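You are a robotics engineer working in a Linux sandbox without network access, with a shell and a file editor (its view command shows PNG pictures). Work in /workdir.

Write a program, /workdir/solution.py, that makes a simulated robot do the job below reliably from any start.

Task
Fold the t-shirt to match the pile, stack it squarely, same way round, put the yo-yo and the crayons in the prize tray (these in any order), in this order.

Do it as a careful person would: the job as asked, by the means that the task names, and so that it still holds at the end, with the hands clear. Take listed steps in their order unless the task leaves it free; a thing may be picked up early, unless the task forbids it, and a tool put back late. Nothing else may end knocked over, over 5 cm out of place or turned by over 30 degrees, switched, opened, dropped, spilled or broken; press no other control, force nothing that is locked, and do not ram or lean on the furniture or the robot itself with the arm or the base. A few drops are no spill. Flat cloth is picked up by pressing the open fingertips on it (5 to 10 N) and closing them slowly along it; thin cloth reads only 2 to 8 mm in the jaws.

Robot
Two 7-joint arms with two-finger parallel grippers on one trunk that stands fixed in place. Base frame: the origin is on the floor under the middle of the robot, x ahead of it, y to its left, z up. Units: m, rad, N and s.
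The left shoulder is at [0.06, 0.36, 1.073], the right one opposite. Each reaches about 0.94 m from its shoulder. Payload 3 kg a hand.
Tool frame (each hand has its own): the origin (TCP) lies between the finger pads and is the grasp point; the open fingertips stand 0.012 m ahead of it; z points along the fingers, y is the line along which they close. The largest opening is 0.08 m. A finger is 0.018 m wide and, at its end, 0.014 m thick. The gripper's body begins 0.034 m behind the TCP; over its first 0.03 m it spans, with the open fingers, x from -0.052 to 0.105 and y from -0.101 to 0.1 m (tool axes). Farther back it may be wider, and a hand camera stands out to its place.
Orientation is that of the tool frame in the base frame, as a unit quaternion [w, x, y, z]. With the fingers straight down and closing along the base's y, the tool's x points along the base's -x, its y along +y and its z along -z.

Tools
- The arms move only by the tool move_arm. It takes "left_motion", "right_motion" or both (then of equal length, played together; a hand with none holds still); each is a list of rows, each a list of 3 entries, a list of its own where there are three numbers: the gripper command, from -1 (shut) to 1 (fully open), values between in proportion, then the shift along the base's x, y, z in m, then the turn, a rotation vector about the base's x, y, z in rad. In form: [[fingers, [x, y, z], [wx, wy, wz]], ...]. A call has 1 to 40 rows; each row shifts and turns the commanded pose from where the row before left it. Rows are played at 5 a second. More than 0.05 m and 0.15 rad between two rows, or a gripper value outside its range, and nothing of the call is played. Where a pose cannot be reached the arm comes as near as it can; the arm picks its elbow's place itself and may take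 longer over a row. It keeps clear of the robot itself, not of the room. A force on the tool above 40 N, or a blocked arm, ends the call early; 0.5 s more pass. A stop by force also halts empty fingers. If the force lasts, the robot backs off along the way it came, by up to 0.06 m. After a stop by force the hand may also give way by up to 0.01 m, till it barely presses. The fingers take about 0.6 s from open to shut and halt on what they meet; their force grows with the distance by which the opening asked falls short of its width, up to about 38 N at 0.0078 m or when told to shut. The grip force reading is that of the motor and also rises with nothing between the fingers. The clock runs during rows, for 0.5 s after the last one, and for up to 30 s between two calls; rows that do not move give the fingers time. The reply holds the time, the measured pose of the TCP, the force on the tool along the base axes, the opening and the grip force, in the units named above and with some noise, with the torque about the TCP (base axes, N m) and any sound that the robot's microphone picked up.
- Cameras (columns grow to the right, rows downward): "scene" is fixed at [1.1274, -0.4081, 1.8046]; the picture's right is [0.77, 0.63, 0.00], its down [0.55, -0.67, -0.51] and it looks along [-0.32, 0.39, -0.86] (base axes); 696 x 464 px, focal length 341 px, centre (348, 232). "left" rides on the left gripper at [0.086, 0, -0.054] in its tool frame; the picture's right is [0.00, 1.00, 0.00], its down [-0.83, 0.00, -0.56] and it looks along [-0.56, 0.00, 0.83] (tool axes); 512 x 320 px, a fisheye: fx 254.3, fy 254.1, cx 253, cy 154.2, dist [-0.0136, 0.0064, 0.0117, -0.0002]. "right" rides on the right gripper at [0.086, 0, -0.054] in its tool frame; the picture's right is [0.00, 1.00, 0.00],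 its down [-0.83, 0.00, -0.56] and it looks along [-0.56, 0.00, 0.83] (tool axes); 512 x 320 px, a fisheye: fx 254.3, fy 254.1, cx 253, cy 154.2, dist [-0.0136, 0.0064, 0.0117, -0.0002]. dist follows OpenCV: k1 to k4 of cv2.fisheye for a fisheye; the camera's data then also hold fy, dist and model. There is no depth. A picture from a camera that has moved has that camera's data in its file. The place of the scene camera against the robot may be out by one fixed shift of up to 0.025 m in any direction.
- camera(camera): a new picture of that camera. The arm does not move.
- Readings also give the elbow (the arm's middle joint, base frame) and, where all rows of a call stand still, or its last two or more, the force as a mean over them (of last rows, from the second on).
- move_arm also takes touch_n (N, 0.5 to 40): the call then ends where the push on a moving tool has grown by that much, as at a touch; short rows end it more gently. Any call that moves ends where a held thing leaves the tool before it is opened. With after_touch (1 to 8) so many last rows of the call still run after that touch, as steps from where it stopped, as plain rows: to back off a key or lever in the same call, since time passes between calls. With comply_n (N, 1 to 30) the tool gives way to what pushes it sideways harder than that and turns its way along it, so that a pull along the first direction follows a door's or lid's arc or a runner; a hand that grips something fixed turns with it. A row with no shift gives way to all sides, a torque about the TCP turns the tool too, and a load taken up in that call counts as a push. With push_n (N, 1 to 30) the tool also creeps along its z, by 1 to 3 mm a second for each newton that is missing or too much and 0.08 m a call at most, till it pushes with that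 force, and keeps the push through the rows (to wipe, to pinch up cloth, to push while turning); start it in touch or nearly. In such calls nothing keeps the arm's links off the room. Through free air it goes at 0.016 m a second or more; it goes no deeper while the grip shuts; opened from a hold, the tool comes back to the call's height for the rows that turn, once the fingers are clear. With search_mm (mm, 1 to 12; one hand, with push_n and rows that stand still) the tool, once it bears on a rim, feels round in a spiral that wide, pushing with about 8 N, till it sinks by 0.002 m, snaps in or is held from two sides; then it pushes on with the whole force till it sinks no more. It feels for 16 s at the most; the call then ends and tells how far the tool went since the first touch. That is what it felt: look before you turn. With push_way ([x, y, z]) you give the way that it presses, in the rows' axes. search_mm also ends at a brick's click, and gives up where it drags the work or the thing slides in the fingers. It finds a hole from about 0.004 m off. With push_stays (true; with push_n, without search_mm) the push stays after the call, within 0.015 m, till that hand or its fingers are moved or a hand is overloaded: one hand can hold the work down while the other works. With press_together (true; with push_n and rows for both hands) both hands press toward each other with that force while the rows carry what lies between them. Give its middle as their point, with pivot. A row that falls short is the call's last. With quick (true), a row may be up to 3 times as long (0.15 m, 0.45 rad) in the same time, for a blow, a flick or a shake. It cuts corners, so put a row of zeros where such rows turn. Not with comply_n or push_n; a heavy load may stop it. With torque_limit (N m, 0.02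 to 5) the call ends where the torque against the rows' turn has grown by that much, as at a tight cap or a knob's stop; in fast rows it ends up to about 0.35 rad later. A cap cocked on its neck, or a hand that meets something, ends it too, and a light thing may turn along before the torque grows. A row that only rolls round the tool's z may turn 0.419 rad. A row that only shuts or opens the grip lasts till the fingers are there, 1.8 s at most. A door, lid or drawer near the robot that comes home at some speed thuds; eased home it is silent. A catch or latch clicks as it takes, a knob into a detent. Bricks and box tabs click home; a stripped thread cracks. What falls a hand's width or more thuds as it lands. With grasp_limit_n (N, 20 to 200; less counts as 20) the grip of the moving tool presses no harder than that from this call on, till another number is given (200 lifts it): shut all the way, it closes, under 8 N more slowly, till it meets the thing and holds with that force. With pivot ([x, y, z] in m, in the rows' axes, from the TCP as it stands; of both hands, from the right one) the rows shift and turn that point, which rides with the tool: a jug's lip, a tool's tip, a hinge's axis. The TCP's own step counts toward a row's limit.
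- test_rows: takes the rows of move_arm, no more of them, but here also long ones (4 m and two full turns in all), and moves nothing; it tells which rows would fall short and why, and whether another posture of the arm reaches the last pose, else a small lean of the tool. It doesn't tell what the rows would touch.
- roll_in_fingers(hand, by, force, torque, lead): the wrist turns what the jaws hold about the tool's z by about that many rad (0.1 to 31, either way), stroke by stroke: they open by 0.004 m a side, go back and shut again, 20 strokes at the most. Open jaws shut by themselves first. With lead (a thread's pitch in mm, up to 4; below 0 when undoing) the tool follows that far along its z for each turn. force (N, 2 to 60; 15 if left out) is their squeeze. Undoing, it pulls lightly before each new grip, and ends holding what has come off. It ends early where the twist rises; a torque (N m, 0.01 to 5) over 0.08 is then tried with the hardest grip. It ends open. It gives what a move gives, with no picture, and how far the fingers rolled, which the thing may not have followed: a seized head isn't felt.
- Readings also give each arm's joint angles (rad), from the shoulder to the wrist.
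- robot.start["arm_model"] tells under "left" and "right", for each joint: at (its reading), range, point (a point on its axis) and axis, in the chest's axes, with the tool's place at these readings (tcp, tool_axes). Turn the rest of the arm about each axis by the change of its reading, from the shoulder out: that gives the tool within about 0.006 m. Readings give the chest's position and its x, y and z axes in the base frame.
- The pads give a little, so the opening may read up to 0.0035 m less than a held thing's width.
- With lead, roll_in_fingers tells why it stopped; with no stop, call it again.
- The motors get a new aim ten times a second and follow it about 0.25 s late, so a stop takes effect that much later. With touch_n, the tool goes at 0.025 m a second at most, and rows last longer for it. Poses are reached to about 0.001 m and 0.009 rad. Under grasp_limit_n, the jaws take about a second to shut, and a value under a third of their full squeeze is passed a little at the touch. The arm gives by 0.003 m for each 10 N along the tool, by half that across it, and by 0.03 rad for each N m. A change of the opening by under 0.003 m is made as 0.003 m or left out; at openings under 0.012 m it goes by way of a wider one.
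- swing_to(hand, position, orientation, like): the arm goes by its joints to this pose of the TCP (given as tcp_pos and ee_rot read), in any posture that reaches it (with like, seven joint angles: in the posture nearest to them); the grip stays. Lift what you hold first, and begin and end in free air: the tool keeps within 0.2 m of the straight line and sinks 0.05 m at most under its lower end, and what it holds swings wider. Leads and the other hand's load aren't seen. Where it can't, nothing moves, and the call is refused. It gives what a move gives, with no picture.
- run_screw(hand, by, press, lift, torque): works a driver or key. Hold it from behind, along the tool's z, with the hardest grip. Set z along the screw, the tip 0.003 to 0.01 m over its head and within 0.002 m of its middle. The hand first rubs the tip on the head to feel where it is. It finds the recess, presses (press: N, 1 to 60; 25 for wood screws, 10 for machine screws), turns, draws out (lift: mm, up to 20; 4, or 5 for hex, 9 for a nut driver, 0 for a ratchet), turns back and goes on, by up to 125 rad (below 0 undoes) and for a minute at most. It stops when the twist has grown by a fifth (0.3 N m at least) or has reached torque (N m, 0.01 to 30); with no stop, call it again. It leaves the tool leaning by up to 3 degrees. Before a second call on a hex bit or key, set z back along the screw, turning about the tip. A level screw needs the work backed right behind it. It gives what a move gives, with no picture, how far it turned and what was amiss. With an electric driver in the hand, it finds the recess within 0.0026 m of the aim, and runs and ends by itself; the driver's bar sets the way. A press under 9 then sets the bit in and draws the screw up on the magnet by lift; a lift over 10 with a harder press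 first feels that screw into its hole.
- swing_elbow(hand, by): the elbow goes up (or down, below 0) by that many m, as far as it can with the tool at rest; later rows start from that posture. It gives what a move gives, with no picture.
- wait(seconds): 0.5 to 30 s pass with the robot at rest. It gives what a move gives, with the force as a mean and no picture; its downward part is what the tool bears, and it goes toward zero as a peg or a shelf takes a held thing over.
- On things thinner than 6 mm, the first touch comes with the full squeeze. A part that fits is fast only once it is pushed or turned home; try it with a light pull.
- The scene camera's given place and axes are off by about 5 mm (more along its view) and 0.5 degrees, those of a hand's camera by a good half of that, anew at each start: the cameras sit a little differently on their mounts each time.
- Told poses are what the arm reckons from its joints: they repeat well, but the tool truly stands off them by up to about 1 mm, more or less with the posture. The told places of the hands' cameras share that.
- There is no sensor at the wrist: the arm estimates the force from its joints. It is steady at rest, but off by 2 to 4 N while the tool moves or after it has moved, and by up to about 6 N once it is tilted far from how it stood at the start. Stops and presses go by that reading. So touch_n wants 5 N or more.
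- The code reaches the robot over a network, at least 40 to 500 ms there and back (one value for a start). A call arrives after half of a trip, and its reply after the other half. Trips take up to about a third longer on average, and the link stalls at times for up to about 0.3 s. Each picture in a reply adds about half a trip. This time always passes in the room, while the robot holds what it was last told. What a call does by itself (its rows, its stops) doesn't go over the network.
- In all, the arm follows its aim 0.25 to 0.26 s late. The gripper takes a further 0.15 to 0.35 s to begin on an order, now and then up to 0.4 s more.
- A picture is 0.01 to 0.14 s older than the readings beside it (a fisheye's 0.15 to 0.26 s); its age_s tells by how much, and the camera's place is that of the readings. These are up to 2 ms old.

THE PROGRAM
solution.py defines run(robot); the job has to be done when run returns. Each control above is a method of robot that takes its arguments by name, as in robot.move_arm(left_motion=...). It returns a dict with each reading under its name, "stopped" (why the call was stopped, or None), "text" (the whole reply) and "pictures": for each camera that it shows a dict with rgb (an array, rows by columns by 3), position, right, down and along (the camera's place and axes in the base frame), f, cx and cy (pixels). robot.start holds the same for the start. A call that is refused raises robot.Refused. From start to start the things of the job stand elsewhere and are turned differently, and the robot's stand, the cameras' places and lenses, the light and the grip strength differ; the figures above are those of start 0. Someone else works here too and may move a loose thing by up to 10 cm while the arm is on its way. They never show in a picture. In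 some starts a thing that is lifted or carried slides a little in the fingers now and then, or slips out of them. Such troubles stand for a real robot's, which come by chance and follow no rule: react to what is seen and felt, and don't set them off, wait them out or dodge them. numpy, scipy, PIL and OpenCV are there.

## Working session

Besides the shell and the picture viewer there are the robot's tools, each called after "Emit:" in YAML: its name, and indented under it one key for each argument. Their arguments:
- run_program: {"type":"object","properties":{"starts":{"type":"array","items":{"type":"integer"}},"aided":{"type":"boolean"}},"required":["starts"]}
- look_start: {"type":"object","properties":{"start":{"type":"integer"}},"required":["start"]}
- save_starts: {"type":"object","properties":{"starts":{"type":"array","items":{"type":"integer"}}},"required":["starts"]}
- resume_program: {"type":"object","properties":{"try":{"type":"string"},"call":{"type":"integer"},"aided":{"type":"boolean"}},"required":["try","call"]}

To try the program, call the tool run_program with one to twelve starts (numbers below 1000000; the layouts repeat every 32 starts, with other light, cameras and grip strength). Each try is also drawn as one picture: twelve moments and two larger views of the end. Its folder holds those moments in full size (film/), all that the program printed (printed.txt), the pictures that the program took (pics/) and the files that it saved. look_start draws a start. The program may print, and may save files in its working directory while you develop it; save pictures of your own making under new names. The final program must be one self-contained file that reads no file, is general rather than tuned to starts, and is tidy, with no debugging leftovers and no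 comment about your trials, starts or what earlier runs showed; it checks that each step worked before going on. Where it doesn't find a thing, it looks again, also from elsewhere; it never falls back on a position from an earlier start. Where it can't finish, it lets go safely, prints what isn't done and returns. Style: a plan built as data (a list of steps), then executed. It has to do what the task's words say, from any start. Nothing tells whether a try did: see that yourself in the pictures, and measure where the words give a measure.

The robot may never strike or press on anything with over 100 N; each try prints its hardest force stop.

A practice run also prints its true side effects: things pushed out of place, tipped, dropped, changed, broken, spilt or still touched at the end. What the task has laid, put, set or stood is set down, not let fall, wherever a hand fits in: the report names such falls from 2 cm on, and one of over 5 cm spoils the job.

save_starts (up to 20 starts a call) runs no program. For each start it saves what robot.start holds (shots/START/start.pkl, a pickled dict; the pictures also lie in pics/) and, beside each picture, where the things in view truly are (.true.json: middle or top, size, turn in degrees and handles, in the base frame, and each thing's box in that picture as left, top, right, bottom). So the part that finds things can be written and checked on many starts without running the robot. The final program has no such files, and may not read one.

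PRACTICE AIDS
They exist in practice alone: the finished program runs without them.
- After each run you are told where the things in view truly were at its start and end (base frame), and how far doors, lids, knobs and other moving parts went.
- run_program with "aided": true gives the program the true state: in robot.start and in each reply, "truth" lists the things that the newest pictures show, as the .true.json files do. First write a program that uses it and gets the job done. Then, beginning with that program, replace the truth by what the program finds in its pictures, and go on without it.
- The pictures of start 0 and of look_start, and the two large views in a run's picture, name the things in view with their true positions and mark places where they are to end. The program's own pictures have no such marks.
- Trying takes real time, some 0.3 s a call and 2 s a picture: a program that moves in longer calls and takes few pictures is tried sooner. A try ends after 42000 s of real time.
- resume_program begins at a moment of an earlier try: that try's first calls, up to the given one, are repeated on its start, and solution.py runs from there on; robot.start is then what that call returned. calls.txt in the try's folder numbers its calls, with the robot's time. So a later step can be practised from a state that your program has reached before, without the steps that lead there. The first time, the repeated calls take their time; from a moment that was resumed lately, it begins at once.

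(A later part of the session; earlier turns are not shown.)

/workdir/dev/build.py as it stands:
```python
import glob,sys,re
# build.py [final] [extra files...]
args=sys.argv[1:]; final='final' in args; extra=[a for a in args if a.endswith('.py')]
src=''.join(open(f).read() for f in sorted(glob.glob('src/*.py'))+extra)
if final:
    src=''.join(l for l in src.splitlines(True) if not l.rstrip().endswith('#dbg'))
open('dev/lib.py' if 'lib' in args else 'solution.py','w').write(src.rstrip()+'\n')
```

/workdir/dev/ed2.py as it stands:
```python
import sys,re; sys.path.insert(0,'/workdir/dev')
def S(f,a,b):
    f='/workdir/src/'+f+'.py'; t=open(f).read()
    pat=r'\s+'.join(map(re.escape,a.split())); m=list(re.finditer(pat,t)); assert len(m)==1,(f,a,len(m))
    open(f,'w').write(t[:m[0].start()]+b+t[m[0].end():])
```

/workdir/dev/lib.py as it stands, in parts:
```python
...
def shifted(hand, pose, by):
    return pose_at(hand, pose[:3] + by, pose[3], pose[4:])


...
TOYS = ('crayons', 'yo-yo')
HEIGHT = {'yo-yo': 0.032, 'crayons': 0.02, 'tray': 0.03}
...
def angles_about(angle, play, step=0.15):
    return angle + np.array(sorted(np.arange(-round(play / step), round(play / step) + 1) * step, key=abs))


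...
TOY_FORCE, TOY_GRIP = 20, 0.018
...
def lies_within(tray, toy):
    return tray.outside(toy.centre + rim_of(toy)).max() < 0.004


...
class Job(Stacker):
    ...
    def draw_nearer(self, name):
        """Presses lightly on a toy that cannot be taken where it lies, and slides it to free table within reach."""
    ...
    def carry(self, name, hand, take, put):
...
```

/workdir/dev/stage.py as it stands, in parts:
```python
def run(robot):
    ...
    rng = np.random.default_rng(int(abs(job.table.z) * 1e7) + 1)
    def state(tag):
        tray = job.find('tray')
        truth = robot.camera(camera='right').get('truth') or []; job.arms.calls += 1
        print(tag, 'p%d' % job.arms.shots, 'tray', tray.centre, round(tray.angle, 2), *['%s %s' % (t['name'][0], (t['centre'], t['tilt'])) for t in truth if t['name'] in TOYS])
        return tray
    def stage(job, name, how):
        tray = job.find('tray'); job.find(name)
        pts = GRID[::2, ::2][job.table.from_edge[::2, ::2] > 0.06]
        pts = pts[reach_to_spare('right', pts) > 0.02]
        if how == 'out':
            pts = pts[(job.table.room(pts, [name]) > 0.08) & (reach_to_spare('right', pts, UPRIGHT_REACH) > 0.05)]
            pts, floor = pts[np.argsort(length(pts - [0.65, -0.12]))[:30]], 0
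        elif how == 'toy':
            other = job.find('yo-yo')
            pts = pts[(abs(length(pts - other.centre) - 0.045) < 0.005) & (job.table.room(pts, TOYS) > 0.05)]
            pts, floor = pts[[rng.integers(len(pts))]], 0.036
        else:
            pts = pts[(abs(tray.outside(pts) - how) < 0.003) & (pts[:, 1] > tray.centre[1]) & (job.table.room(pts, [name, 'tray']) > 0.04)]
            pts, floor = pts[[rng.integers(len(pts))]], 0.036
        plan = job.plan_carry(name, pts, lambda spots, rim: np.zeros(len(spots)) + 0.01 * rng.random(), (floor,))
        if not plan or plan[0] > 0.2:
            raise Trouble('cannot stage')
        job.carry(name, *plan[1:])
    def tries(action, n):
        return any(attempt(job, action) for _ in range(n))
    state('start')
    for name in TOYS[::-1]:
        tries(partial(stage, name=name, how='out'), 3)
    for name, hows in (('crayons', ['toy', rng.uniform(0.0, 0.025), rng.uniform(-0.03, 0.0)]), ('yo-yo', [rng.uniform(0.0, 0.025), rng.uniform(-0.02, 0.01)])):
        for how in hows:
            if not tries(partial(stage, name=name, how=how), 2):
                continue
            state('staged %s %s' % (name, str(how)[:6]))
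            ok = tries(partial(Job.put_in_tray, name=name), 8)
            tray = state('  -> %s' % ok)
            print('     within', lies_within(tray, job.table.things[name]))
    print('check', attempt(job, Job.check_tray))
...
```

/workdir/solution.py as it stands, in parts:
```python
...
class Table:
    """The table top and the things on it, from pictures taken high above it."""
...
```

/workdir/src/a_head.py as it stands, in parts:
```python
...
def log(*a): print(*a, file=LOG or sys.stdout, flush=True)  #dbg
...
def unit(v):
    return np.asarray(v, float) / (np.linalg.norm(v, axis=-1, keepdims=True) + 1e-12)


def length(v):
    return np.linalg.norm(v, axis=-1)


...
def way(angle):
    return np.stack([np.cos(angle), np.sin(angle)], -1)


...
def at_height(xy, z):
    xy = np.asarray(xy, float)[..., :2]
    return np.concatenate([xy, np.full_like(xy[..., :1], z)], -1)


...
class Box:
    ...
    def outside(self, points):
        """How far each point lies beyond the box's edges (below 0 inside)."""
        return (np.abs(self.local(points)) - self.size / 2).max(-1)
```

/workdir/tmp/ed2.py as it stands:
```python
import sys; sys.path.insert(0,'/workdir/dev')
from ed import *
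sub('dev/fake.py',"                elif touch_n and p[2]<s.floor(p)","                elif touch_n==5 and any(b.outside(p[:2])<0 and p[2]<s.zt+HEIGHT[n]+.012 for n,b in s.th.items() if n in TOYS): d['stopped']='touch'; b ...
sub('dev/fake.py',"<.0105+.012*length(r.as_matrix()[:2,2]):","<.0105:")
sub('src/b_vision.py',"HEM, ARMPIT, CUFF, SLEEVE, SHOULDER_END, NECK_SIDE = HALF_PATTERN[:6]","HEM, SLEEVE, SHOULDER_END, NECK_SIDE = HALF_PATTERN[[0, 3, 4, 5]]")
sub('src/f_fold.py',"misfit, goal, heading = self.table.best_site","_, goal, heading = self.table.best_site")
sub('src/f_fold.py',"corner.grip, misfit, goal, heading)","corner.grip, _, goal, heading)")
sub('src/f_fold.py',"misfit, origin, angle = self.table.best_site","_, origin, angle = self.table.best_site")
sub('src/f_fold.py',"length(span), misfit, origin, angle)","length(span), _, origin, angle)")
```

Emit:
run_program:
  starts: [406,409,293,403,404,405,407,408]
  aided: true

```text
start 406: the program ran to its end; ended at 260 s after 129 calls; force stops 0; side effects: none; picture: runs/049_start406/film.png
truly, at the start (base frame, m): orange t-shirt middle [0.448, 0.119, 0.768], its own corners (two of the hem, then the upper outer ends) [[0.488, 0.074, 0.747], [0.435, 0.084, 0.743], [0.477, 0.139, 0.743], [0.31, 0.07, 0.749]], the middle of its top edge [0.399, 0.144, 0.743], 20% lying open; yo-yo middle [0.605, 0.04, 0.758], turned -77.0 degrees; tray top [0.66, -0.607, 0.746], turned -82.0 degrees; crayons middle [0.678, 0.257, 0.752], turned 108.0 degrees; pizza box leaflet middle [0.844, 0.112, 0.874], turned -91.0 degrees
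truly, at the end (base frame, m): orange t-shirt middle [0.448, 0.119, 0.768], its own corners (two of the hem, then the upper outer ends) [[0.488, 0.074, 0.747], [0.435, 0.084, 0.743], [0.477, 0.139, 0.743], [0.31, 0.07, 0.749]], the middle of its top edge [0.399, 0.144, 0.743], 20% lying open; yo-yo middle [0.632, -0.563, 0.773], turned 94.0 degrees; tray top [0.66, -0.608, 0.746], turned -82.0 degrees; crayons middle [0.678, 0.257, 0.752], turned 108.0 degrees
start p5 tray [ 0.66  -0.607] 1.71 y ([0.605, 0.04, 0.758], 0) c ([0.678, 0.257, 0.752], 0)
Trouble: cannot stage
Trouble: cannot stage
Trouble: cannot stage
Trouble: cannot stage
Trouble: cannot stage
Trouble: cannot stage
Trouble: cannot stage
Trouble: cannot stage
Trouble: cannot stage
staged yo-yo 0.0185 p32 tray [ 0.66  -0.607] 1.71 y ([0.719, -0.49, 0.758], 0) c ([0.678, 0.257, 0.752], 0)
  -> True p38 tray [ 0.66  -0.606] 1.71 y ([0.665, -0.644, 0.762], 0) c ([0.678, 0.257, 0.752], 0)
     within True
staged yo-yo -0.006 p42 tray [ 0.66  -0.608] 1.71 y ([0.632, -0.563, 0.773], 90) c ([0.678, 0.257, 0.752], 0)
  -> True p45 tray [ 0.661 -0.607] 1.71 y ([0.632, -0.563, 0.773], 90) c ([0.678, 0.257, 0.752], 0)
     within True
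Trouble: the crayons is not in the tray
check False

start 409: the program ran to its end; ended at 563 s after 257 calls; force stops 0; side effects: none; picture: runs/049_start409/film.png
truly, at the start (base frame, m): orange t-shirt middle [0.476, 0.149, 0.763], its own corners (two of the hem, then the upper outer ends) [[0.5, 0.095, 0.742], [0.453, 0.12, 0.738], [0.509, 0.16, 0.738], [0.33, 0.144, 0.744]], the middle of its top edge [0.436, 0.188, 0.738], 20% lying open; yo-yo middle [0.717, 0.103, 0.753], turned -106.0 degrees; tray top [0.806, -0.494, 0.741], turned -89.0 degrees; crayons middle [0.694, 0.315, 0.747], turned -134.0 degrees; folded orange t-shirt middle [0.518, -0.459, 0.768], turned -96.0 degrees; pizza box leaflet middle [0.89, 0.153, 0.869], turned -88.0 degrees; folded orange t-shirt middle [0.515, -0.474, 0.747], turned -99.0 degrees
truly, at the end (base frame, m): orange t-shirt middle [0.476, 0.149, 0.763], its own corners (two of the hem, then the upper outer ends) [[0.5, 0.095, 0.742], [0.453, 0.12, 0.738], [0.509, 0.16, 0.738], [0.33, 0.144, 0.744]], the middle of its top edge [0.436, 0.188, 0.738], 20% lying open; yo-yo middle [0.82, -0.453, 0.767], turned -164.0 degrees; tray top [0.819, -0.498, 0.741], turned -90.0 degrees; crayons middle [0.816, -0.53, 0.751], turned 1.0 degrees
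start p5 tray [ 0.806 -0.495] 1.57 y ([0.717, 0.103, 0.753], 0) c ([0.694, 0.315, 0.747], 0)
Trouble: the yo-yo is not in the jaws
staged crayons toy p20 tray [ 0.806 -0.495] 1.57 y ([0.651, -0.117, 0.753], 0) c ([0.672, -0.073, 0.766], 27)
  -> True p26 tray [ 0.806 -0.495] 1.59 y ([0.651, -0.117, 0.753], 0) c ([0.804, -0.465, 0.751], 0)
     within True
staged crayons 0.0071 p30 tray [ 0.805 -0.495] 1.57 y ([0.651, -0.117, 0.753], 0) c ([0.895, -0.441, 0.764], 24)
Trouble: the crayons is not between the fingers
  -> True p39 tray [ 0.81  -0.495] 1.57 y ([0.651, -0.117, 0.753], 0) c ([0.816, -0.466, 0.751], 0)
     within True
staged crayons -0.002 p43 tray [ 0.81  -0.495] 1.57 y ([0.651, -0.117, 0.753], 0) c ([0.73, -0.469, 0.768], 27)
Trouble: a move ended early (stopped in row 9 (right hand): the held thing left the tool; the commanded pose is now the measured one)
  -> True p59 tray [ 0.812 -0.498] 1.57 y ([0.651, -0.117, 0.753], 0) c ([0.811, -0.528, 0.751], 0)
     within True
staged yo-yo 0.0075 p63 tray [ 0.812 -0.498] 1.57 y ([0.911, -0.423, 0.764], 90) c ([0.811, -0.528, 0.751], 0)
Trouble: the yo-yo is not between the fingers
  -> True p72 tray [ 0.819 -0.499] 1.57 y ([0.82, -0.453, 0.767], 90) c ([0.816, -0.53, 0.751], 0)
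     within True
Trouble: cannot stage
Trouble: cannot stage
check True

start 293: the program ran to its end; ended at 361 s after 160 calls; force stops 0; side effects: none; picture: runs/049_start293/film.png
truly, at the start (base frame, m): orange t-shirt middle [0.507, 0.005, 0.757], its own corners (two of the hem, then the upper outer ends) [[0.535, -0.048, 0.736], [0.486, -0.026, 0.732], [0.539, 0.017, 0.731], [0.362, -0.009, 0.737]], the middle of its top edge [0.465, 0.042, 0.732], 20% lying open; yo-yo middle [0.62, -0.086, 0.746], turned -106.0 degrees; tray top [0.872, -0.599, 0.734], turned -103.0 degrees; crayons middle [0.67, 0.067, 0.74], turned -91.0 degrees; pizza box leaflet middle [0.856, 0.015, 0.863], turned -84.0 degrees
truly, at the end (base frame, m): orange t-shirt middle [0.469, -0.1, 0.748], its own corners (two of the hem, then the upper outer ends) [[0.447, -0.152, 0.736], [0.448, -0.089, 0.732], [0.513, -0.092, 0.731], [0.351, -0.002, 0.737]], the middle of its top edge [0.49, -0.016, 0.732], 24% lying open; yo-yo middle [0.839, -0.519, 0.776], turned 130.0 degrees; tray top [0.876, -0.595, 0.734], turned -103.0 degrees; crayons middle [0.555, -0.129, 0.748], turned -96.0 degrees
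start p5 tray [ 0.874 -0.598] 1.35 y ([0.62, -0.086, 0.746], 0) c ([0.67, 0.067, 0.74], 0)
Trouble: the crayons is not between the fingers
Trouble: the crayons is not between the fingers
Trouble: the crayons is not between the fingers
Trouble: the crayons is not between the fingers
Trouble: the crayons is not between the fingers
Trouble: the crayons is not between the fingers
staged yo-yo 0.0038 p35 tray [ 0.874 -0.598] 1.35
  -> True p42 tray [ 0.874 -0.598] 1.35 y ([0.862, -0.621, 0.75], 180) c ([0.555, -0.129, 0.748], 26)
     within True
Trouble: the yo-yo is not between the fingers
staged yo-yo -0.013 p50 tray [ 0.878 -0.594] 1.35 y ([0.839, -0.519, 0.776], 180) c ([0.555, -0.129, 0.748], 26)
  -> True p53 tray [ 0.878 -0.594] 1.34 y ([0.839, -0.519, 0.776], 180) c ([0.555, -0.129, 0.748], 26)
     within False
Trouble: the crayons is not in the tray
check False

start 403: the program ran to its end; ended at 363 s after 150 calls; force stops 0; side effects: none; picture: runs/049_start403/film.png
truly, at the start (base frame, m): orange t-shirt middle [0.467, 0.15, 0.764], its own corners (two of the hem, then the upper outer ends) [[0.486, 0.093, 0.744], [0.441, 0.123, 0.74], [0.501, 0.157, 0.739], [0.321, 0.159, 0.745]], the middle of its top edge [0.431, 0.193, 0.74], 20% lying open; yo-yo middle [0.658, 0.1, 0.754], turned -107.0 degrees; tray top [0.76, -0.482, 0.742], turned -118.0 degrees; crayons middle [0.692, 0.218, 0.748], turned -69.0 degrees; pizza box leaflet middle [0.854, 0.171, 0.871], turned -88.0 degrees
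truly, at the end (base frame, m): orange t-shirt middle [0.467, 0.15, 0.764], its own corners (two of the hem, then the upper outer ends) [[0.486, 0.093, 0.744], [0.441, 0.123, 0.74], [0.501, 0.157, 0.739], [0.321, 0.159, 0.745]], the middle of its top edge [0.431, 0.193, 0.74], 20% lying open; yo-yo middle [0.809, -0.44, 0.769], turned -68.0 degrees; tray top [0.76, -0.483, 0.742], turned -118.0 degrees; crayons middle [0.692, 0.218, 0.748], turned -69.0 degrees
start p5 tray [ 0.762 -0.483] 1.08 y ([0.658, 0.1, 0.754], 0) c ([0.692, 0.218, 0.748], 0)
Trouble: the yo-yo is not between the fingers
Trouble: cannot stage
Trouble: cannot stage
Trouble: cannot stage
Trouble: cannot stage
Trouble: cannot stage
Trouble: cannot stage
Trouble: cannot stage
Trouble: cannot stage
Trouble: cannot stage
staged yo-yo 0.0158 p36 tray [ 0.762 -0.483] 1.08 y ([0.753, -0.352, 0.754], 0) c ([0.692, 0.218, 0.748], 0)
  -> True p42 tray [ 0.762 -0.484] 1.08 y ([0.78, -0.45, 0.758], 0) c ([0.692, 0.218, 0.748], 0)
     within True
Trouble: a move ended early (stopped in row 6 (right hand): the held thing left the tool; the commanded pose is now the measured one)
staged yo-yo -0.004 p49 tray [ 0.762 -0.483] 1.08 y ([0.809, -0.44, 0.769], 46) c ([0.692, 0.218, 0.748], 0)
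  -> True p52 tray [ 0.762 -0.483] 1.09 y ([0.809, -0.44, 0.769], 46) c ([0.692, 0.218, 0.748], 0)
     within True
Trouble: the crayons is not in the tray
check False

start 404: the program ran to its end; ended at 336 s after 163 calls; force stops 1, the hardest at 40 N; side effects: none; picture: runs/049_start404/film.png
truly, at the start (base frame, m): orange t-shirt middle [0.514, 0.213, 0.769], its own corners (two of the hem, then the upper outer ends) [[0.528, 0.155, 0.748], [0.486, 0.189, 0.744], [0.548, 0.217, 0.744], [0.369, 0.235, 0.75]], the middle of its top edge [0.482, 0.259, 0.744], 21% lying open; yo-yo middle [0.691, 0.168, 0.759], turned 97.0 degrees; tray top [0.869, -0.375, 0.747], turned -80.0 degrees; crayons middle [0.753, 0.338, 0.753], turned -56.0 degrees; folded orange t-shirt middle [0.525, -0.437, 0.774], turned -94.0 degrees; pizza box leaflet middle [0.917, 0.217, 0.875], turned -90.0 degrees
truly, at the end (base frame, m): orange t-shirt middle [0.514, 0.213, 0.769], its own corners (two of the hem, then the upper outer ends) [[0.528, 0.155, 0.748], [0.486, 0.189, 0.744], [0.548, 0.217, 0.744], [0.369, 0.235, 0.75]], the middle of its top edge [0.482, 0.259, 0.744], 21% lying open; yo-yo middle [0.856, -0.34, 0.773], turned -52.0 degrees; tray top [0.869, -0.376, 0.747], turned -80.0 degrees; crayons middle [0.753, 0.338, 0.753], turned -56.0 degrees
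start p5 tray [ 0.867 -0.378] 1.74 y ([0.691, 0.168, 0.759], 0) c ([0.753, 0.338, 0.753], 0)
Trouble: cannot stage
Trouble: cannot stage
Trouble: cannot stage
Trouble: cannot stage
Trouble: cannot stage
Trouble: cannot stage
Trouble: cannot stage
Trouble: cannot stage
Trouble: cannot stage
staged yo-yo 0.0043 p32 tray [ 0.867 -0.378] 1.74 y ([0.857, -0.256, 0.77], 90) c ([0.753, 0.338, 0.753], 0)
  -> True p44 tray [ 0.867 -0.378] 1.74 y ([0.853, -0.414, 0.773], 90) c ([0.753, 0.338, 0.753], 0)
     within True
staged yo-yo -0.001 p48 tray [ 0.867 -0.377] 1.74 y ([0.782, -0.242, 0.77], 90) c ([0.753, 0.338, 0.753], 0)
  -> True p55 tray [ 0.867 -0.378] 1.74 y ([0.856, -0.34, 0.773], 90) c ([0.753, 0.338, 0.753], 0)
     within True
Trouble: the crayons is not in the tray
check False

start 405: the program ran to its end; ended at 252 s after 115 calls; force stops 0; side effects: none; picture: runs/049_start405/film.png
truly, at the start (base frame, m): orange t-shirt middle [0.581, 0.139, 0.774], its own corners (two of the hem, then the upper outer ends) [[0.605, 0.084, 0.754], [0.558, 0.11, 0.75], [0.615, 0.149, 0.749], [0.435, 0.135, 0.755]], the middle of its top edge [0.542, 0.178, 0.75], 21% lying open; yo-yo middle [0.749, 0.012, 0.764], turned -65.0 degrees; tray top [0.892, -0.49, 0.752], turned -106.0 degrees; crayons middle [0.83, 0.144, 0.758], turned -95.0 degrees; folded orange t-shirt middle [0.547, -0.512, 0.779], turned -78.0 degrees; folded orange t-shirt middle [0.549, -0.514, 0.758], turned -81.0 degrees; prize tray middle [0.892, -0.49, 0.763], turned -106.0 degrees
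truly, at the end (base frame, m): orange t-shirt middle [0.581, 0.139, 0.774], its own corners (two of the hem, then the upper outer ends) [[0.605, 0.084, 0.754], [0.558, 0.11, 0.75], [0.615, 0.149, 0.749], [0.435, 0.135, 0.755]], the middle of its top edge [0.542, 0.178, 0.75], 21% lying open; yo-yo middle [0.92, -0.455, 0.778], turned -105.0 degrees; tray top [0.894, -0.482, 0.752], turned -106.0 degrees; crayons middle [0.83, 0.144, 0.758], turned -95.0 degrees
start p5 tray [ 0.893 -0.49 ] 1.29 y ([0.749, 0.012, 0.764], 0) c ([0.83, 0.144, 0.758], 0)
Trouble: cannot stage
Trouble: cannot stage
Trouble: cannot stage
Trouble: cannot stage
Trouble: cannot stage
Trouble: cannot stage
Trouble: cannot stage
Trouble: cannot stage
Trouble: cannot stage
staged yo-yo 0.0018 p32 tray [ 0.893 -0.49 ] 1.29 y ([0.819, -0.413, 0.775], 90) c ([0.83, 0.144, 0.758], 0)
  -> True p38 tray [ 0.895 -0.482] 1.29 y ([0.92, -0.455, 0.778], 90) c ([0.83, 0.144, 0.758], 0)
     within True
Trouble: cannot stage
Trouble: cannot stage
Trouble: the crayons is not in the tray
check False

start 407: the program ran to its end; ended at 543 s after 236 calls; force stops 0; side effects: yo-yo was let fall 4 cm into its place; picture: runs/049_start407/film.png
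truly, at the start (base frame, m): orange t-shirt middle [0.598, 0.187, 0.772], its own corners (two of the hem, then the upper outer ends) [[0.632, 0.138, 0.751], [0.581, 0.154, 0.747], [0.629, 0.204, 0.747], [0.456, 0.156, 0.753]], the middle of its top edge [0.552, 0.219, 0.747], 20% lying open; yo-yo middle [0.824, 0.075, 0.762], turned -123.0 degrees; tray top [0.803, -0.42, 0.75], turned -92.0 degrees; crayons middle [0.78, 0.288, 0.756], turned -12.0 degrees; pizza box leaflet middle [0.985, 0.159, 0.878], turned -90.0 degrees
truly, at the end (base frame, m): orange t-shirt middle [0.598, 0.187, 0.772], its own corners (two of the hem, then the upper outer ends) [[0.632, 0.138, 0.751], [0.581, 0.154, 0.747], [0.629, 0.204, 0.747], [0.456, 0.156, 0.753]], the middle of its top edge [0.552, 0.219, 0.747], 20% lying open; yo-yo middle [0.82, -0.384, 0.766], turned -20.0 degrees; tray top [0.808, -0.423, 0.75], turned -93.0 degrees; crayons middle [0.803, -0.417, 0.77], turned -37.0 degrees
start p5 tray [ 0.803 -0.419] 1.55 y ([0.824, 0.075, 0.762], 0) c ([0.78, 0.288, 0.756], 0)
staged crayons toy p16 tray [ 0.802 -0.42 ] 1.54 y ([0.654, -0.12, 0.762], 0) c ([0.696, -0.07, 0.766], 90)
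  -> True p22 tray [ 0.802 -0.42 ] 1.54 y ([0.654, -0.12, 0.762], 0) c ([0.802, -0.454, 0.77], 90)
     within True
staged crayons 0.0244 p26 tray [ 0.803 -0.42 ] 1.55 y ([0.654, -0.12, 0.762], 0) c ([0.723, -0.34, 0.766], 90)
  -> True p34 tray [ 0.803 -0.42 ] 1.54 y ([0.654, -0.12, 0.762], 0) c ([0.807, -0.384, 0.77], 90)
     within True
staged crayons -0.002 p38 tray [ 0.803 -0.42 ] 1.55 y ([0.654, -0.12, 0.762], 0) c ([0.895, -0.334, 0.784], 90)
  -> True p45 tray [ 0.803 -0.42 ] 1.54 y ([0.654, -0.12, 0.762], 0) c ([0.813, -0.405, 0.77], 90)
     within True
Trouble: the yo-yo is not between the fingers
staged yo-yo 0.0143 p53 tray [ 0.803 -0.42 ] 1.55 y ([0.702, -0.362, 0.773], 90) c ([0.813, -0.405, 0.77], 90)
Trouble: the yo-yo is not between the fingers
  -> True p62 tray [ 0.807 -0.423] 1.52 y ([0.806, -0.466, 0.776], 90) c ([0.817, -0.408, 0.77], 90)
     within True
staged yo-yo -0.012 p66 tray [ 0.807 -0.424] 1.52 y ([0.82, -0.384, 0.766], 180) c ([0.803, -0.417, 0.77], 90)
  -> True p70 tray [ 0.807 -0.423] 1.52 y ([0.82, -0.384, 0.766], 180) c ([0.803, -0.417, 0.77], 90)
     within True
check True

start 408: the program ran to its end; ended at 342 s after 163 calls; force stops 0; side effects: none; picture: runs/049_start408/film.png
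truly, at the start (base frame, m): orange t-shirt middle [0.59, 0.145, 0.771], its own corners (two of the hem, then the upper outer ends) [[0.616, 0.091, 0.75], [0.568, 0.115, 0.746], [0.623, 0.156, 0.746], [0.444, 0.137, 0.752]], the middle of its top edge [0.55, 0.184, 0.746], 20% lying open; yo-yo middle [0.79, 0.054, 0.761], turned -92.0 degrees; tray top [0.914, -0.55, 0.749], turned -100.0 degrees; crayons middle [0.727, 0.266, 0.755], turned -52.0 degrees; folded orange t-shirt middle [0.633, -0.536, 0.776], turned -90.0 degrees; folded orange t-shirt middle [0.631, -0.547, 0.755], turned -93.0 degrees
truly, at the end (base frame, m): orange t-shirt middle [0.59, 0.145, 0.771], its own corners (two of the hem, then the upper outer ends) [[0.616, 0.091, 0.75], [0.568, 0.115, 0.746], [0.623, 0.156, 0.746], [0.444, 0.137, 0.752]], the middle of its top edge [0.55, 0.184, 0.746], 20% lying open; yo-yo middle [0.896, -0.514, 0.765], turned -18.0 degrees; tray top [0.914, -0.549, 0.749], turned -100.0 degrees; crayons middle [0.905, -0.585, 0.759], turned -9.0 degrees
start p5 tray [ 0.915 -0.55 ] 1.41 y ([0.79, 0.054, 0.761], 0) c ([0.727, 0.266, 0.755], 0)
staged crayons toy p16 tray [ 0.915 -0.55 ] 1.4 y ([0.649, -0.119, 0.761], 0) c ([0.664, -0.165, 0.774], 26)
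  -> True p25 tray [ 0.914 -0.55 ] 1.4 y ([0.649, -0.119, 0.761], 0) c ([0.905, -0.585, 0.759], 0)
     within True
Trouble: cannot stage
Trouble: cannot stage
Trouble: cannot stage
Trouble: cannot stage
staged yo-yo 0.0247 p37 tray [ 0.914 -0.55 ] 1.41 y ([0.879, -0.429, 0.761], 0) c ([0.905, -0.585, 0.759], 0)
  -> True p46 tray [ 0.914 -0.549] 1.4 y ([0.896, -0.514, 0.765], 0) c ([0.905, -0.585, 0.759], 0)
     within True
Trouble: cannot stage
Trouble: cannot stage
check True
```

```bash
cd /workdir; grep -n "force on the tool ex\|above 40\|draw_nearer\|limit" runs/049_start404/log.txt | cut -c1-330; grep -n "stopped" runs/049_start404/log.txt | grep -v "changed by" | cut -c1-400; echo; grep -v "travel\|^ *[0-9]* p0" runs/049_start293/log.txt | cut -c1-170 | sed -n 8,48p
```

```text
128:draw_nearer yo-yo right [ 0.857 -0.258  0.789  3.269  0.694  0.089] [-0.108  0.019  0.   ]
143:draw_nearer yo-yo right [ 0.84  -0.258  0.789  3.272  0.694  0.091] [-0.108  0.019  0.   ]
160:107 carry      t=240.7 r=279 r [ 0.832 -0.253  0.761  0.199  0.099  0.02 ] F[-1.3, 0.8, 0.1] w42.9 q[ 0.1  1.1  0.1  1.1 -0.1  0.8 -0. ] stopped in row 15 (right hand): the force on the tool passed its limit 
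160:107 carry      t=240.7 r=279 r [ 0.832 -0.253  0.761  0.199  0.099  0.02 ] F[-1.3, 0.8, 0.1] w42.9 q[ 0.1  1.1  0.1  1.1 -0.1  0.8 -0. ] stopped in row 15 (right hand): the force on the tool passed its limit 

   found yo-yo Box(centre=array([ 0.62 , -0.085]), size=array([0.05, 0.05]), angle=np.float64(1.5707963267948966))
carry yo-yo right [ 0.62  -0.085  0.749  1.309 -0.    -0.   ] [ 0.65  -0.12   0.749  1.321 -0.    -0.   ]
 20 carry      t=43.9 r=69 r [ 0.62  -0.085  0.749  1.31   0.003 -0.   ] F[-0.8, 1.1, 0.7] w79.9 q[ 0.2  0.8  0.2  1.9 -0.3  0.5 -0.7]  
   between 173 0
 22 carry      t=46.8 r=107 r [ 0.62  -0.084  0.748  1.307  0.005 -0.004] F[-0.5, 1.5, 2.2] w54.0 q[ 0.2  0.8  0.2  1.9 -0.3  0.5 -0.7]  
 23 carry      t=52.0 r=131 r [ 0.649 -0.12   0.79   1.324 -0.004 -0.001] F[0.6, 1.6, -2.2] w54.0 q[ 0.2  0.7  0.2  1.9 -0.3  0.6 -0.8]  
 24 set_down   t=56.3 r=138 r [ 0.651 -0.12   0.748  1.324 -0.003  0.   ] F[-0.5, 0.7, 2.2] w54.0 q[ 0.2  0.8  0.2  1.8 -0.3  0.6 -0.8]  
 25 carry      t=57.4 r=139 r [ 0.651 -0.12   0.747  1.324 -0.003  0.   ] F[1.0, 1.0, -0.4] w64.1 q[ 0.2  0.8  0.2  1.8 -0.3  0.6 -0.8]  
 26 carry      t=58.9 r=141 r [ 0.651 -0.12   0.81   1.324  0.     0.   ] F[0.2, 0.8, -1.2] w64.1 q[ 0.1  0.7  0.3  1.9 -0.3  0.7 -0.8]  
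   found tray Box(centre=array([ 0.874, -0.598]), size=array([0.174, 0.128]), angle=np.float64(1.3521273654817985))
   found crayons Box(centre=array([0.673, 0.064]), size=array([0.093, 0.04 ]), angle=np.float64(1.5707963267948966))
carry crayons left [ 0.673  0.044  0.749 -1.571  0.     0.45 ] [ 0.541 -0.14   0.749 -1.502 -0.031  0.449]
 32 carry      t=76.5 r=189 l [ 0.672  0.043  0.749 -1.574  0.004  0.454] F[1.8, -0.7, 0.3] w79.9 q[ 0.5  1.   0.1  1.3 -0.6  1.2 -0.7]  
   between 196 10
 34 carry      t=80.0 r=229 l [ 0.672  0.043  0.75  -1.574  0.004  0.454] F[1.9, -0.7, 0.2] w39.6 q[ 0.5  1.   0.1  1.3 -0.6  1.2 -0.7]  
 35 carry      t=85.2 r=310 l [ 0.542 -0.139  0.791 -1.506 -0.032  0.447] F[1.3, -0.8, -0.5] w39.6 q[ 0.7  1.1  0.2  1.1 -0.5  1.4 -0.5]  
 36 set_down   t=89.2 r=373 l [ 0.542 -0.14   0.76  -1.504 -0.028  0.449] F[2.0, 0.0, 1.8] w39.6 q[ 0.8  1.2  0.2  1.  -0.5  1.4 -0.4] stopped in row 16 (left hand): the 
 37 set_down   t=90.9 r=398 l [ 0.546 -0.148  0.789 -1.494 -0.029  0.453] F[0.2, -0.8, -1.4] w39.6 q[ 0.8  1.1  0.2  1.  -0.4  1.4 -0.5]  
 38 set_down   t=94.9 r=450 l [ 0.547 -0.148  0.758 -1.503 -0.035  0.453] F[-0.2, -0.9, 3.7] w39.6 q[ 0.8  1.2  0.2  0.9 -0.4  1.4 -0.5] stopped in row 16 (left hand): th
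 39 carry      t=96.2 r=466 l [ 0.547 -0.148  0.757 -1.503 -0.035  0.453] F[0.1, -0.4, 1.8] w49.7 q[ 0.8  1.2  0.2  0.9 -0.4  1.4 -0.5]  
 40 carry      t=97.7 r=482 l [ 0.546 -0.148  0.82  -1.503 -0.035  0.453] F[0.2, -1.0, 0.0] w49.7 q[ 0.8  1.1  0.2  1.  -0.4  1.5 -0.5]  
   found tray Box(centre=array([ 0.875, -0.599]), size=array([0.174, 0.128]), angle=np.float64(1.3494819144129682))
   found crayons Box(centre=array([ 0.556, -0.128]), size=array([0.097, 0.038]), angle=np.float64(1.508377556639783))
   found yo-yo Box(centre=array([ 0.651, -0.12 ]), size=array([0.051, 0.048]), angle=np.float64(0.32175053946722293))
carry crayons left [ 0.556 -0.128  0.749 -1.633  0.     0.   ] [ 0.63  -0.165  0.785 -1.979  0.     0.   ]
 48 carry      t=120.0 r=551 l [ 0.557 -0.129  0.758 -1.639 -0.011 -0.002] F[0.0, 0.2, 4.5] w79.6 q[ 0.6  0.9  0.2  1.5 -0.2  0.7 -0.8] stopped in row 15 (left hand): the
   between 198 9
trouble the crayons is not between the fingers
   found tray Box(centre=array([ 0.874, -0.599]), size=array([0.174, 0.128]), angle=np.float64(1.347319693923933))
   found crayons Box(centre=array([ 0.555, -0.128]), size=array([0.096, 0.041]), angle=np.float64(1.4711276561567357))
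   found yo-yo Box(centre=array([ 0.651, -0.12 ]), size=array([0.05 , 0.048]), angle=np.float64(1.5707963267948966))
carry crayons right [ 0.555 -0.128  0.749  1.471 -0.    -0.   ] [ 0.68  -0.15   0.785  1.262 -0.    -0.   ]
 57 carry      t=141.1 r=618 r [ 0.556 -0.128  0.757  1.468 -0.007 -0.001] F[-0.1, 1.7, 4.4] w79.9 q[ 0.3  0.6  0.1  2.2 -0.2  0.4 -0.9] stopped in row 16 (right hand): t
   between 200 20
trouble the crayons is not between the fingers
   found tray Box(centre=array([ 0.875, -0.599]), size=array([0.174, 0.128]), angle=np.float64(1.3460851856006266))
   found crayons Box(centre=array([ 0.556, -0.128]), size=array([0.096, 0.042]), angle=np.float64(1.4711276561567357))
carry crayons right [ 0.556 -0.128  0.749  1.471 -0.02  -0.199] [ 0.86  -0.5    0.785  2.712  0.182 -0.083]
 64 carry      t=158.2 r=688 r [ 0.557 -0.126  0.757  1.468 -0.03  -0.194] F[0.2, 0.7, 3.9] w79.9 q[ 0.4  0.6  0.1  2.1 -0.4  0.6 -0.7] stopped in row 15 (right hand): th
   between 201 14
trouble the crayons is not between the fingers
```

View /workdir/runs/049_start293/film.png

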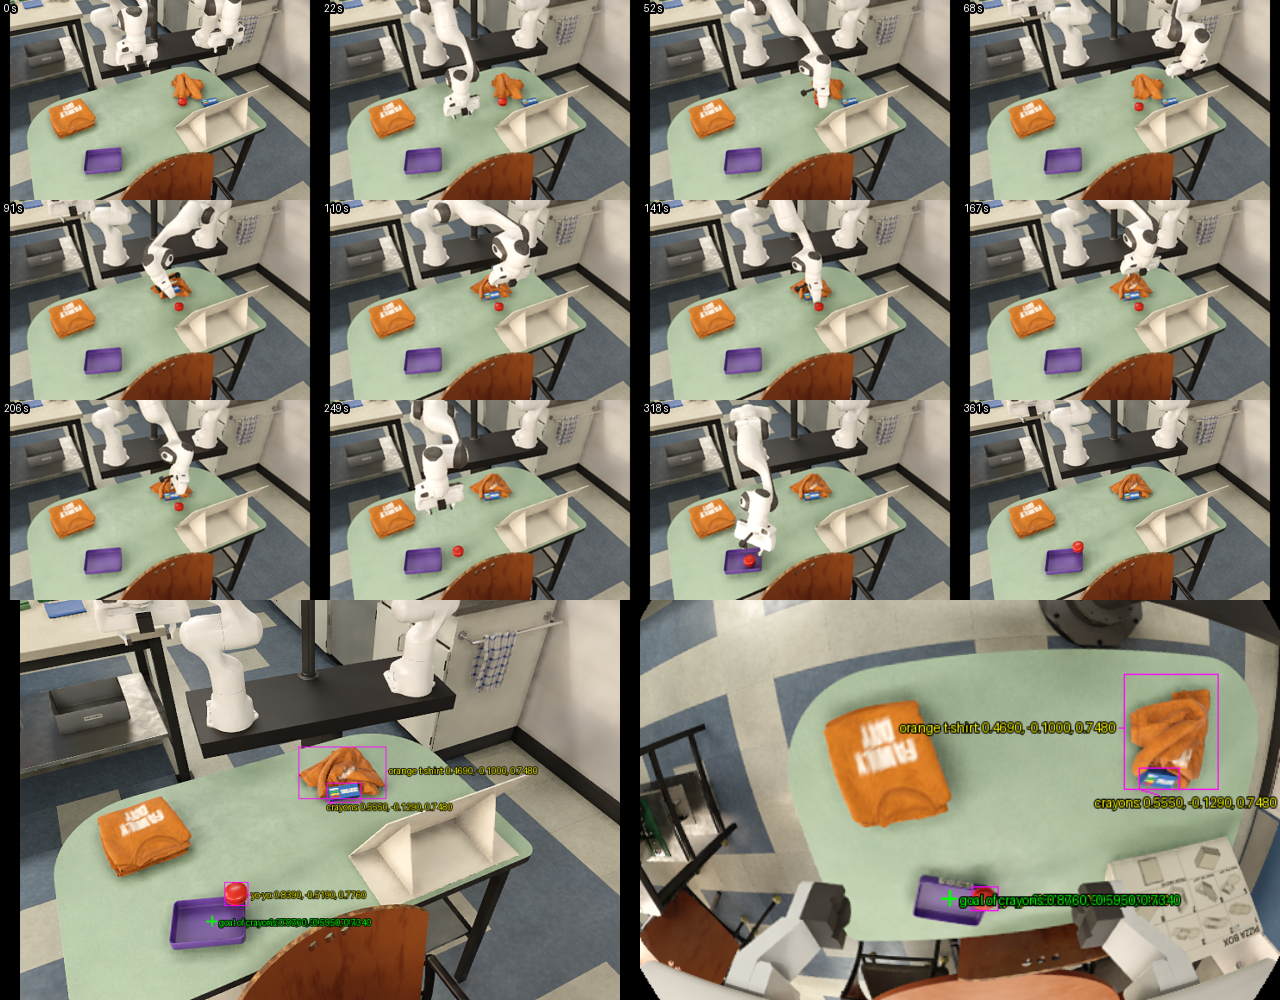

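```bash
cd /workdir; for s in 404 405 407 409; do echo $s; grep "found yo-yo\|found crayons" runs/049_start$s/log.txt | sed 's/.*found \(.\).*size=array(\[\(.*\)\]), angle.*/\1\2/' | tr -d ' ' | tr '\n' ' '; echo; done; sed -n 124,172p runs/049_start404/log.txt | grep -v "travel\|^ *[0-9]* p0" | cut -c1-190
```

```text
404
y0.048,0.047 c0.094,0.044 c0.093,0.044 c0.094,0.044 c0.094,0.044 y0.05,0.047 c0.094,0.044 y0.05,0.05 c0.094,0.044 c0.094,0.044 c0.094,0.044 c0.094,0.044 y0.05,0.05 y0.055,0.032 y0.055,0.033 y0.054,0.033 y0.055,0.032 y0.054,0.033 y0.058,0.035 y0.059,0.035 y0.05,0.036 y0.051,0.032 y0.057,0.041 c0.094,0.044 y0.057,0.039 
405
y0.05,0.047 c0.095,0.049 c0.096,0.049 c0.095,0.05 c0.095,0.049 y0.05,0.05 c0.095,0.05 y0.05,0.05 c0.095,0.049 c0.095,0.05 c0.095,0.05 c0.095,0.049 y0.05,0.05 y0.052,0.043 y0.055,0.055 y0.055,0.055 y0.055,0.055 c0.095,0.049 y0.055,0.054 
407
y0.055,0.05 c0.097,0.043 c0.095,0.043 y0.05,0.048 c0.1,0.029 c0.103,0.022 c0.101,0.022 c0.101,0.038 c0.1,0.024 c0.103,0.024 c0.102,0.024 c0.105,0.025 c0.105,0.025 c0.102,0.029 y0.05,0.048 y0.053,0.049 y0.05,0.048 y0.05,0.035 y0.049,0.034 y0.052,0.042 y0.052,0.042 y0.058,0.052 y0.058,0.051 c0.105,0.025 y0.058,0.051 
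409
y0.052,0.05 y0.06,0.048 y0.05,0.048 c0.095,0.042 c0.093,0.042 y0.049,0.049 c0.091,0.045 c0.097,0.041 c0.098,0.041 c0.077,0.042 c0.078,0.045 c0.095,0.041 c0.095,0.041 c0.1,0.047 c0.095,0.044 c0.094,0.042 c0.093,0.042 c0.094,0.042 c0.093,0.042 c0.095,0.04 y0.047,0.048 y0.047,0.045 y0.047,0.045 y0.056,0.035 y0.057,0.035 y0.057,0.035 c0.095,0.04 y0.056,0.035 
   found yo-yo Box(centre=array([ 0.857, -0.258]), size=array([0.055, 0.032]), angle=np.float64(0.24497867926188402))
plan None
draw_nearer yo-yo right [ 0.857 -0.258  0.789  3.269  0.694  0.089] [-0.108  0.019  0.   ]
 87 draw_neare t=187.2 r=216 r [ 0.857 -0.259  0.811  3.267  0.701  0.087] F[2.2, -1.3, 0.9] w14.4 q[-0.1  1.   0.2  1.4 -1.   0.  -2.3] stopped in row 4 (right hand): the force on the tool 
 88 draw_neare t=190.7 r=220 r [ 0.749 -0.241  0.785  3.267  0.701  0.087] F[2.0, -1.2, -0.1] w14.4 q[ 0.6  1.  -0.6  1.8 -0.8 -0.5 -2. ]  
 89 draw_neare t=192.0 r=222 r [ 0.749 -0.24   0.828  3.267  0.703  0.085] F[0.1, -0.8, -1.0] w14.4 q[ 0.5  0.8 -0.6  1.9 -1.  -0.4 -1.9]  
   found tray Box(centre=array([ 0.867, -0.378]), size=array([0.174, 0.126]), angle=np.float64(1.73594500468219))
   found yo-yo Box(centre=array([ 0.84, -0.26]), size=array([0.055, 0.033]), angle=np.float64(0.1651486945320503))
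   found yo-yo Box(centre=array([ 0.84 , -0.258]), size=array([0.054, 0.033]), angle=np.float64(0.1651486945320503))
plan None
draw_nearer yo-yo right [ 0.84  -0.258  0.789  3.272  0.694  0.091] [-0.108  0.019  0.   ]
 97 draw_neare t=215.5 r=249 r [ 0.84  -0.257  0.811  3.276  0.702  0.094] F[0.7, -2.2, 0.6] w14.1 q[-0.   1.   0.1  1.5 -1.1 -0.  -2.2] stopped in row 3 (right hand): the force on the tool 
 98 draw_neare t=218.9 r=253 r [ 0.732 -0.239  0.784  3.278  0.689  0.092] F[2.7, -2.1, -0.6] w14.1 q[ 0.6  1.  -0.7  1.9 -0.8 -0.5 -2. ]  
 99 draw_neare t=220.2 r=254 r [ 0.732 -0.239  0.826  3.276  0.689  0.091] F[1.3, -1.9, -1.4] w14.1 q[ 0.6  0.8 -0.6  1.9 -0.9 -0.4 -1.9]  
   found tray Box(centre=array([ 0.866, -0.378]), size=array([0.174, 0.126]), angle=np.float64(1.735945021326947))
   found yo-yo Box(centre=array([ 0.833, -0.254]), size=array([0.055, 0.032]), angle=np.float64(3.141592653589793))
   found yo-yo Box(centre=array([ 0.833, -0.253]), size=array([0.054, 0.033]), angle=np.float64(0.19739556394651794))
plan (np.float64(0.03175449823337422), 'right', array([ 0.833, -0.253,  0.761,  0.197,  0.098,  0.02 ]), array([ 0.85 , -0.415,  0.765,  0.162,  0.099,  0.016]))
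carry yo-yo right [ 0.833 -0.253  0.761  0.197  0.098  0.02 ] [ 0.85  -0.415  0.765  0.162  0.099  0.016]
107 carry      t=240.7 r=279 r [ 0.832 -0.253  0.761  0.199  0.099  0.02 ] F[-1.3, 0.8, 0.1] w42.9 q[ 0.1  1.1  0.1  1.1 -0.1  0.8 -0. ] stopped in row 15 (right hand): the force on the tool
   between 189 0
109 carry      t=242.7 r=283 r [ 0.832 -0.252  0.761  0.199  0.099  0.02 ] F[-1.2, 0.7, -0.8] w31.8 q[ 0.1  1.1  0.1  1.1 -0.1  0.8 -0. ]  
110 carry      t=246.7 r=291 r [ 0.851 -0.415  0.807  0.158  0.099  0.018] F[-0.2, 0.7, -1.0] w31.8 q[-0.1  1.1  0.1  1.1 -0.   0.9 -0.2]  
111 set_down   t=250.9 r=299 r [ 0.85  -0.415  0.766  0.16   0.099  0.016] F[2.0, -0.1, 1.9] w31.8 q[-0.1  1.2  0.1  1.  -0.   0.9 -0.2]  
112 carry      t=252.2 r=301 r [ 0.85  -0.415  0.766  0.168  0.099  0.016] F[1.1, -0.1, 2.4] w42.2 q[-0.1  1.2  0.1  1.  -0.1  0.9 -0.2]  
113 carry      t=253.6 r=302 r [ 0.849 -0.415  0.827  0.168  0.099  0.016] F[0.1, 0.6, -1.7] w42.2 q[-0.1  1.   0.1  1.1 -0.   0.9 -0.2]  
   found tray Box(centre=array([ 0.867, -0.378]), size=array([0.174, 0.126]), angle=np.float64(1.73594500468219))
```

```bash
cd /workdir; cat > tmp/e2.py <<'EOF'
import sys; sys.path.insert(0,'/workdir/dev')
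from ed2 import S
S('h_toys','''def snug_gap(toy):''','''def extra_height(name, toy):
    """A toy that looks hardly wider than it is thick stands on its edge."""
    return 0.021 * (toy.size[1] < HEIGHT[name] + 0.011)


def snug_gap(toy):''')
S('h_toys','''poses = [np.r_[toy.centre + short * way(yaw), self.table.z + TOY_GRIP, yaw, tilt * way(yaw)]
                     for yaw in yaws]''','''poses = [np.r_[toy.centre + short * way(yaw), z, yaw, tilt * way(yaw)] for yaw in yaws]''')
S('h_toys','''0.25 * toy.size[0] - 0.003, 0.022)''','''0.25 * toy.size[0] - 0.003, 0.022)
        z = self.table.z + TOY_GRIP + 0.7 * extra_height(name, toy)''')
S('h_toys','''def draw_nearer(self, name):
        """Presses lightly on a toy that cannot be taken where it lies, and slides it to free table within reach."""''',
'''def slide(self, name, pulls):
        """Presses lightly on a toy that cannot be taken where it lies, and slides it by the best of the pulls."""''')
S('h_toys','top, tilts = table.z + HEIGHT[name], (0, 0.55, 0.7, 0.82)','top, tilts = table.z + HEIGHT[name] + extra_height(name, toy), (0, 0.55, 0.7, 0.82)')
S('h_toys','pull = max(at_height(-0.11 * way(angles_about(outward, 2.4)), 0), key=freedom)','pull = max(at_height(pulls, 0), key=freedom)')
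S('h_toys',"log('draw_nearer',","log('slide',")
S('h_toys','shifted(hand, press, [0, 0, 0.02])','shifted(hand, press, [0, 0, 0.045])')
S('h_toys','''if inside and (not plan or plan[0] > 0.25):
                return
            if plan:
                self.carry(name, *plan[1:])
            elif hard_to_take:
                self.draw_nearer(name)''','''if inside and (not plan or plan[0] > 0.25):
                if lies_within(tray, toy):
                    return
                self.slide(name, 0.025 * unit([tray.centre - toy.centre]))
            elif plan:
                self.carry(name, *plan[1:])
            elif hard_to_take:
                self.slide(name, 0.11 * way(np.arange(0, 2 * np.pi, 0.15)))''')
EOF
python3 tmp/e2.py; grep -n "def at_height" -A4 src/a_head.py; awk 'length>120 && !/#dbg$/ {print FILENAME": "FNR}' src/*.py
python3 - <<'EOF'
import re
t=open('/workdir/dev/stage.py').read()
t=t.replace("pts[np.argsort(length(pts - [0.65, -0.12]))[:30]], 0","(pts := pts[job.table.things['shirt'].outside(pts) > 0.1])[np.argsort(length(pts - [0.6, -0.15]))[:300]], 0")
t=t.replace("""    for name in TOYS[::-1]:
        tries(partial(stage, name=name, how='out'), 3)
""","")
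t=t.replace("""(('crayons', ['toy', rng.uniform(0.0, 0.025), rng.uniform(-0.03, 0.0)]), ('yo-yo', [rng.uniform(0.0, 0.025), rng.uniform(-0.02, 0.01)])):""","""(('crayons', [rng.uniform(-0.03, -0.01), rng.uniform(0.015, 0.03), rng.uniform(-0.03, 0.0)]), ('yo-yo', [rng.uniform(0.0, 0.025), rng.uniform(-0.02, 0.01)])):
        tries(partial(Job.put_in_tray, name=name), 8)""")
t=t.replace("pts, floor = pts[[rng.integers(len(pts))]], 0.036\n        plan","pts, floor = pts[rng.integers(len(pts), size=3)], 0.036\n        plan")
t=t.replace("+ 1)\n    def state","+ 2)\n    def state")
open('/workdir/dev/stage.py','w').write(t)
EOF
python3 dev/build.py lib; OMP_NUM_THREADS=1 python3 dev/t_fake.py 0 21 ; python3 dev/build.py dev/stage.py
```

```text
56:def at_height(xy, z):
57-    xy = np.asarray(xy, float)[..., :2]
58-    return np.concatenate([xy, np.full_like(xy[..., :1], z)], -1)
59-
60-
0 34s sim496 yl17 diag flat side strip one turned cl17 cr29 yl17 yr37 toys2 off[0.014 0.005] All done.
21 31s sim427 yr17 diag flat side strip turned cl17 cr21 yr21 toys2 off[0.013 0.004] All done.
```

```bash
cd /workdir; grep -c "def slide\|def extra_height\|def straddles" solution.py; tail -22 solution.py | cut -c1-150
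```

```text
3
            pts, floor = pts[[rng.integers(len(pts))]], 0.036
        else:
            pts = pts[(abs(tray.outside(pts) - how) < 0.003) & (pts[:, 1] > tray.centre[1]) & (job.table.room(pts, [name, 'tray']) > 0.04)]
            pts, floor = pts[rng.integers(len(pts), size=3)], 0.036
        plan = job.plan_carry(name, pts, lambda spots, rim: np.zeros(len(spots)) + 0.01 * rng.random(), (floor,))
        if not plan or plan[0] > 0.2:
            raise Trouble('cannot stage')
        job.carry(name, *plan[1:])
    def tries(action, n):
        return any(attempt(job, action) for _ in range(n))
    state('start')
    for name, hows in (('crayons', [rng.uniform(-0.03, -0.01), rng.uniform(0.015, 0.03), rng.uniform(-0.03, 0.0)]), ('yo-yo', [rng.uniform(0.0, 0.025)
        tries(partial(Job.put_in_tray, name=name), 8)
        for how in hows:
            if not tries(partial(stage, name=name, how=how), 2):
                continue
            state('staged %s %s' % (name, str(how)[:6]))
            ok = tries(partial(Job.put_in_tray, name=name), 8)
            tray = state('  -> %s' % ok)
            print('     within', lies_within(tray, job.table.things[name]))
    print('check', attempt(job, Job.check_tray))
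    attempt(job, Job.withdraw)
```

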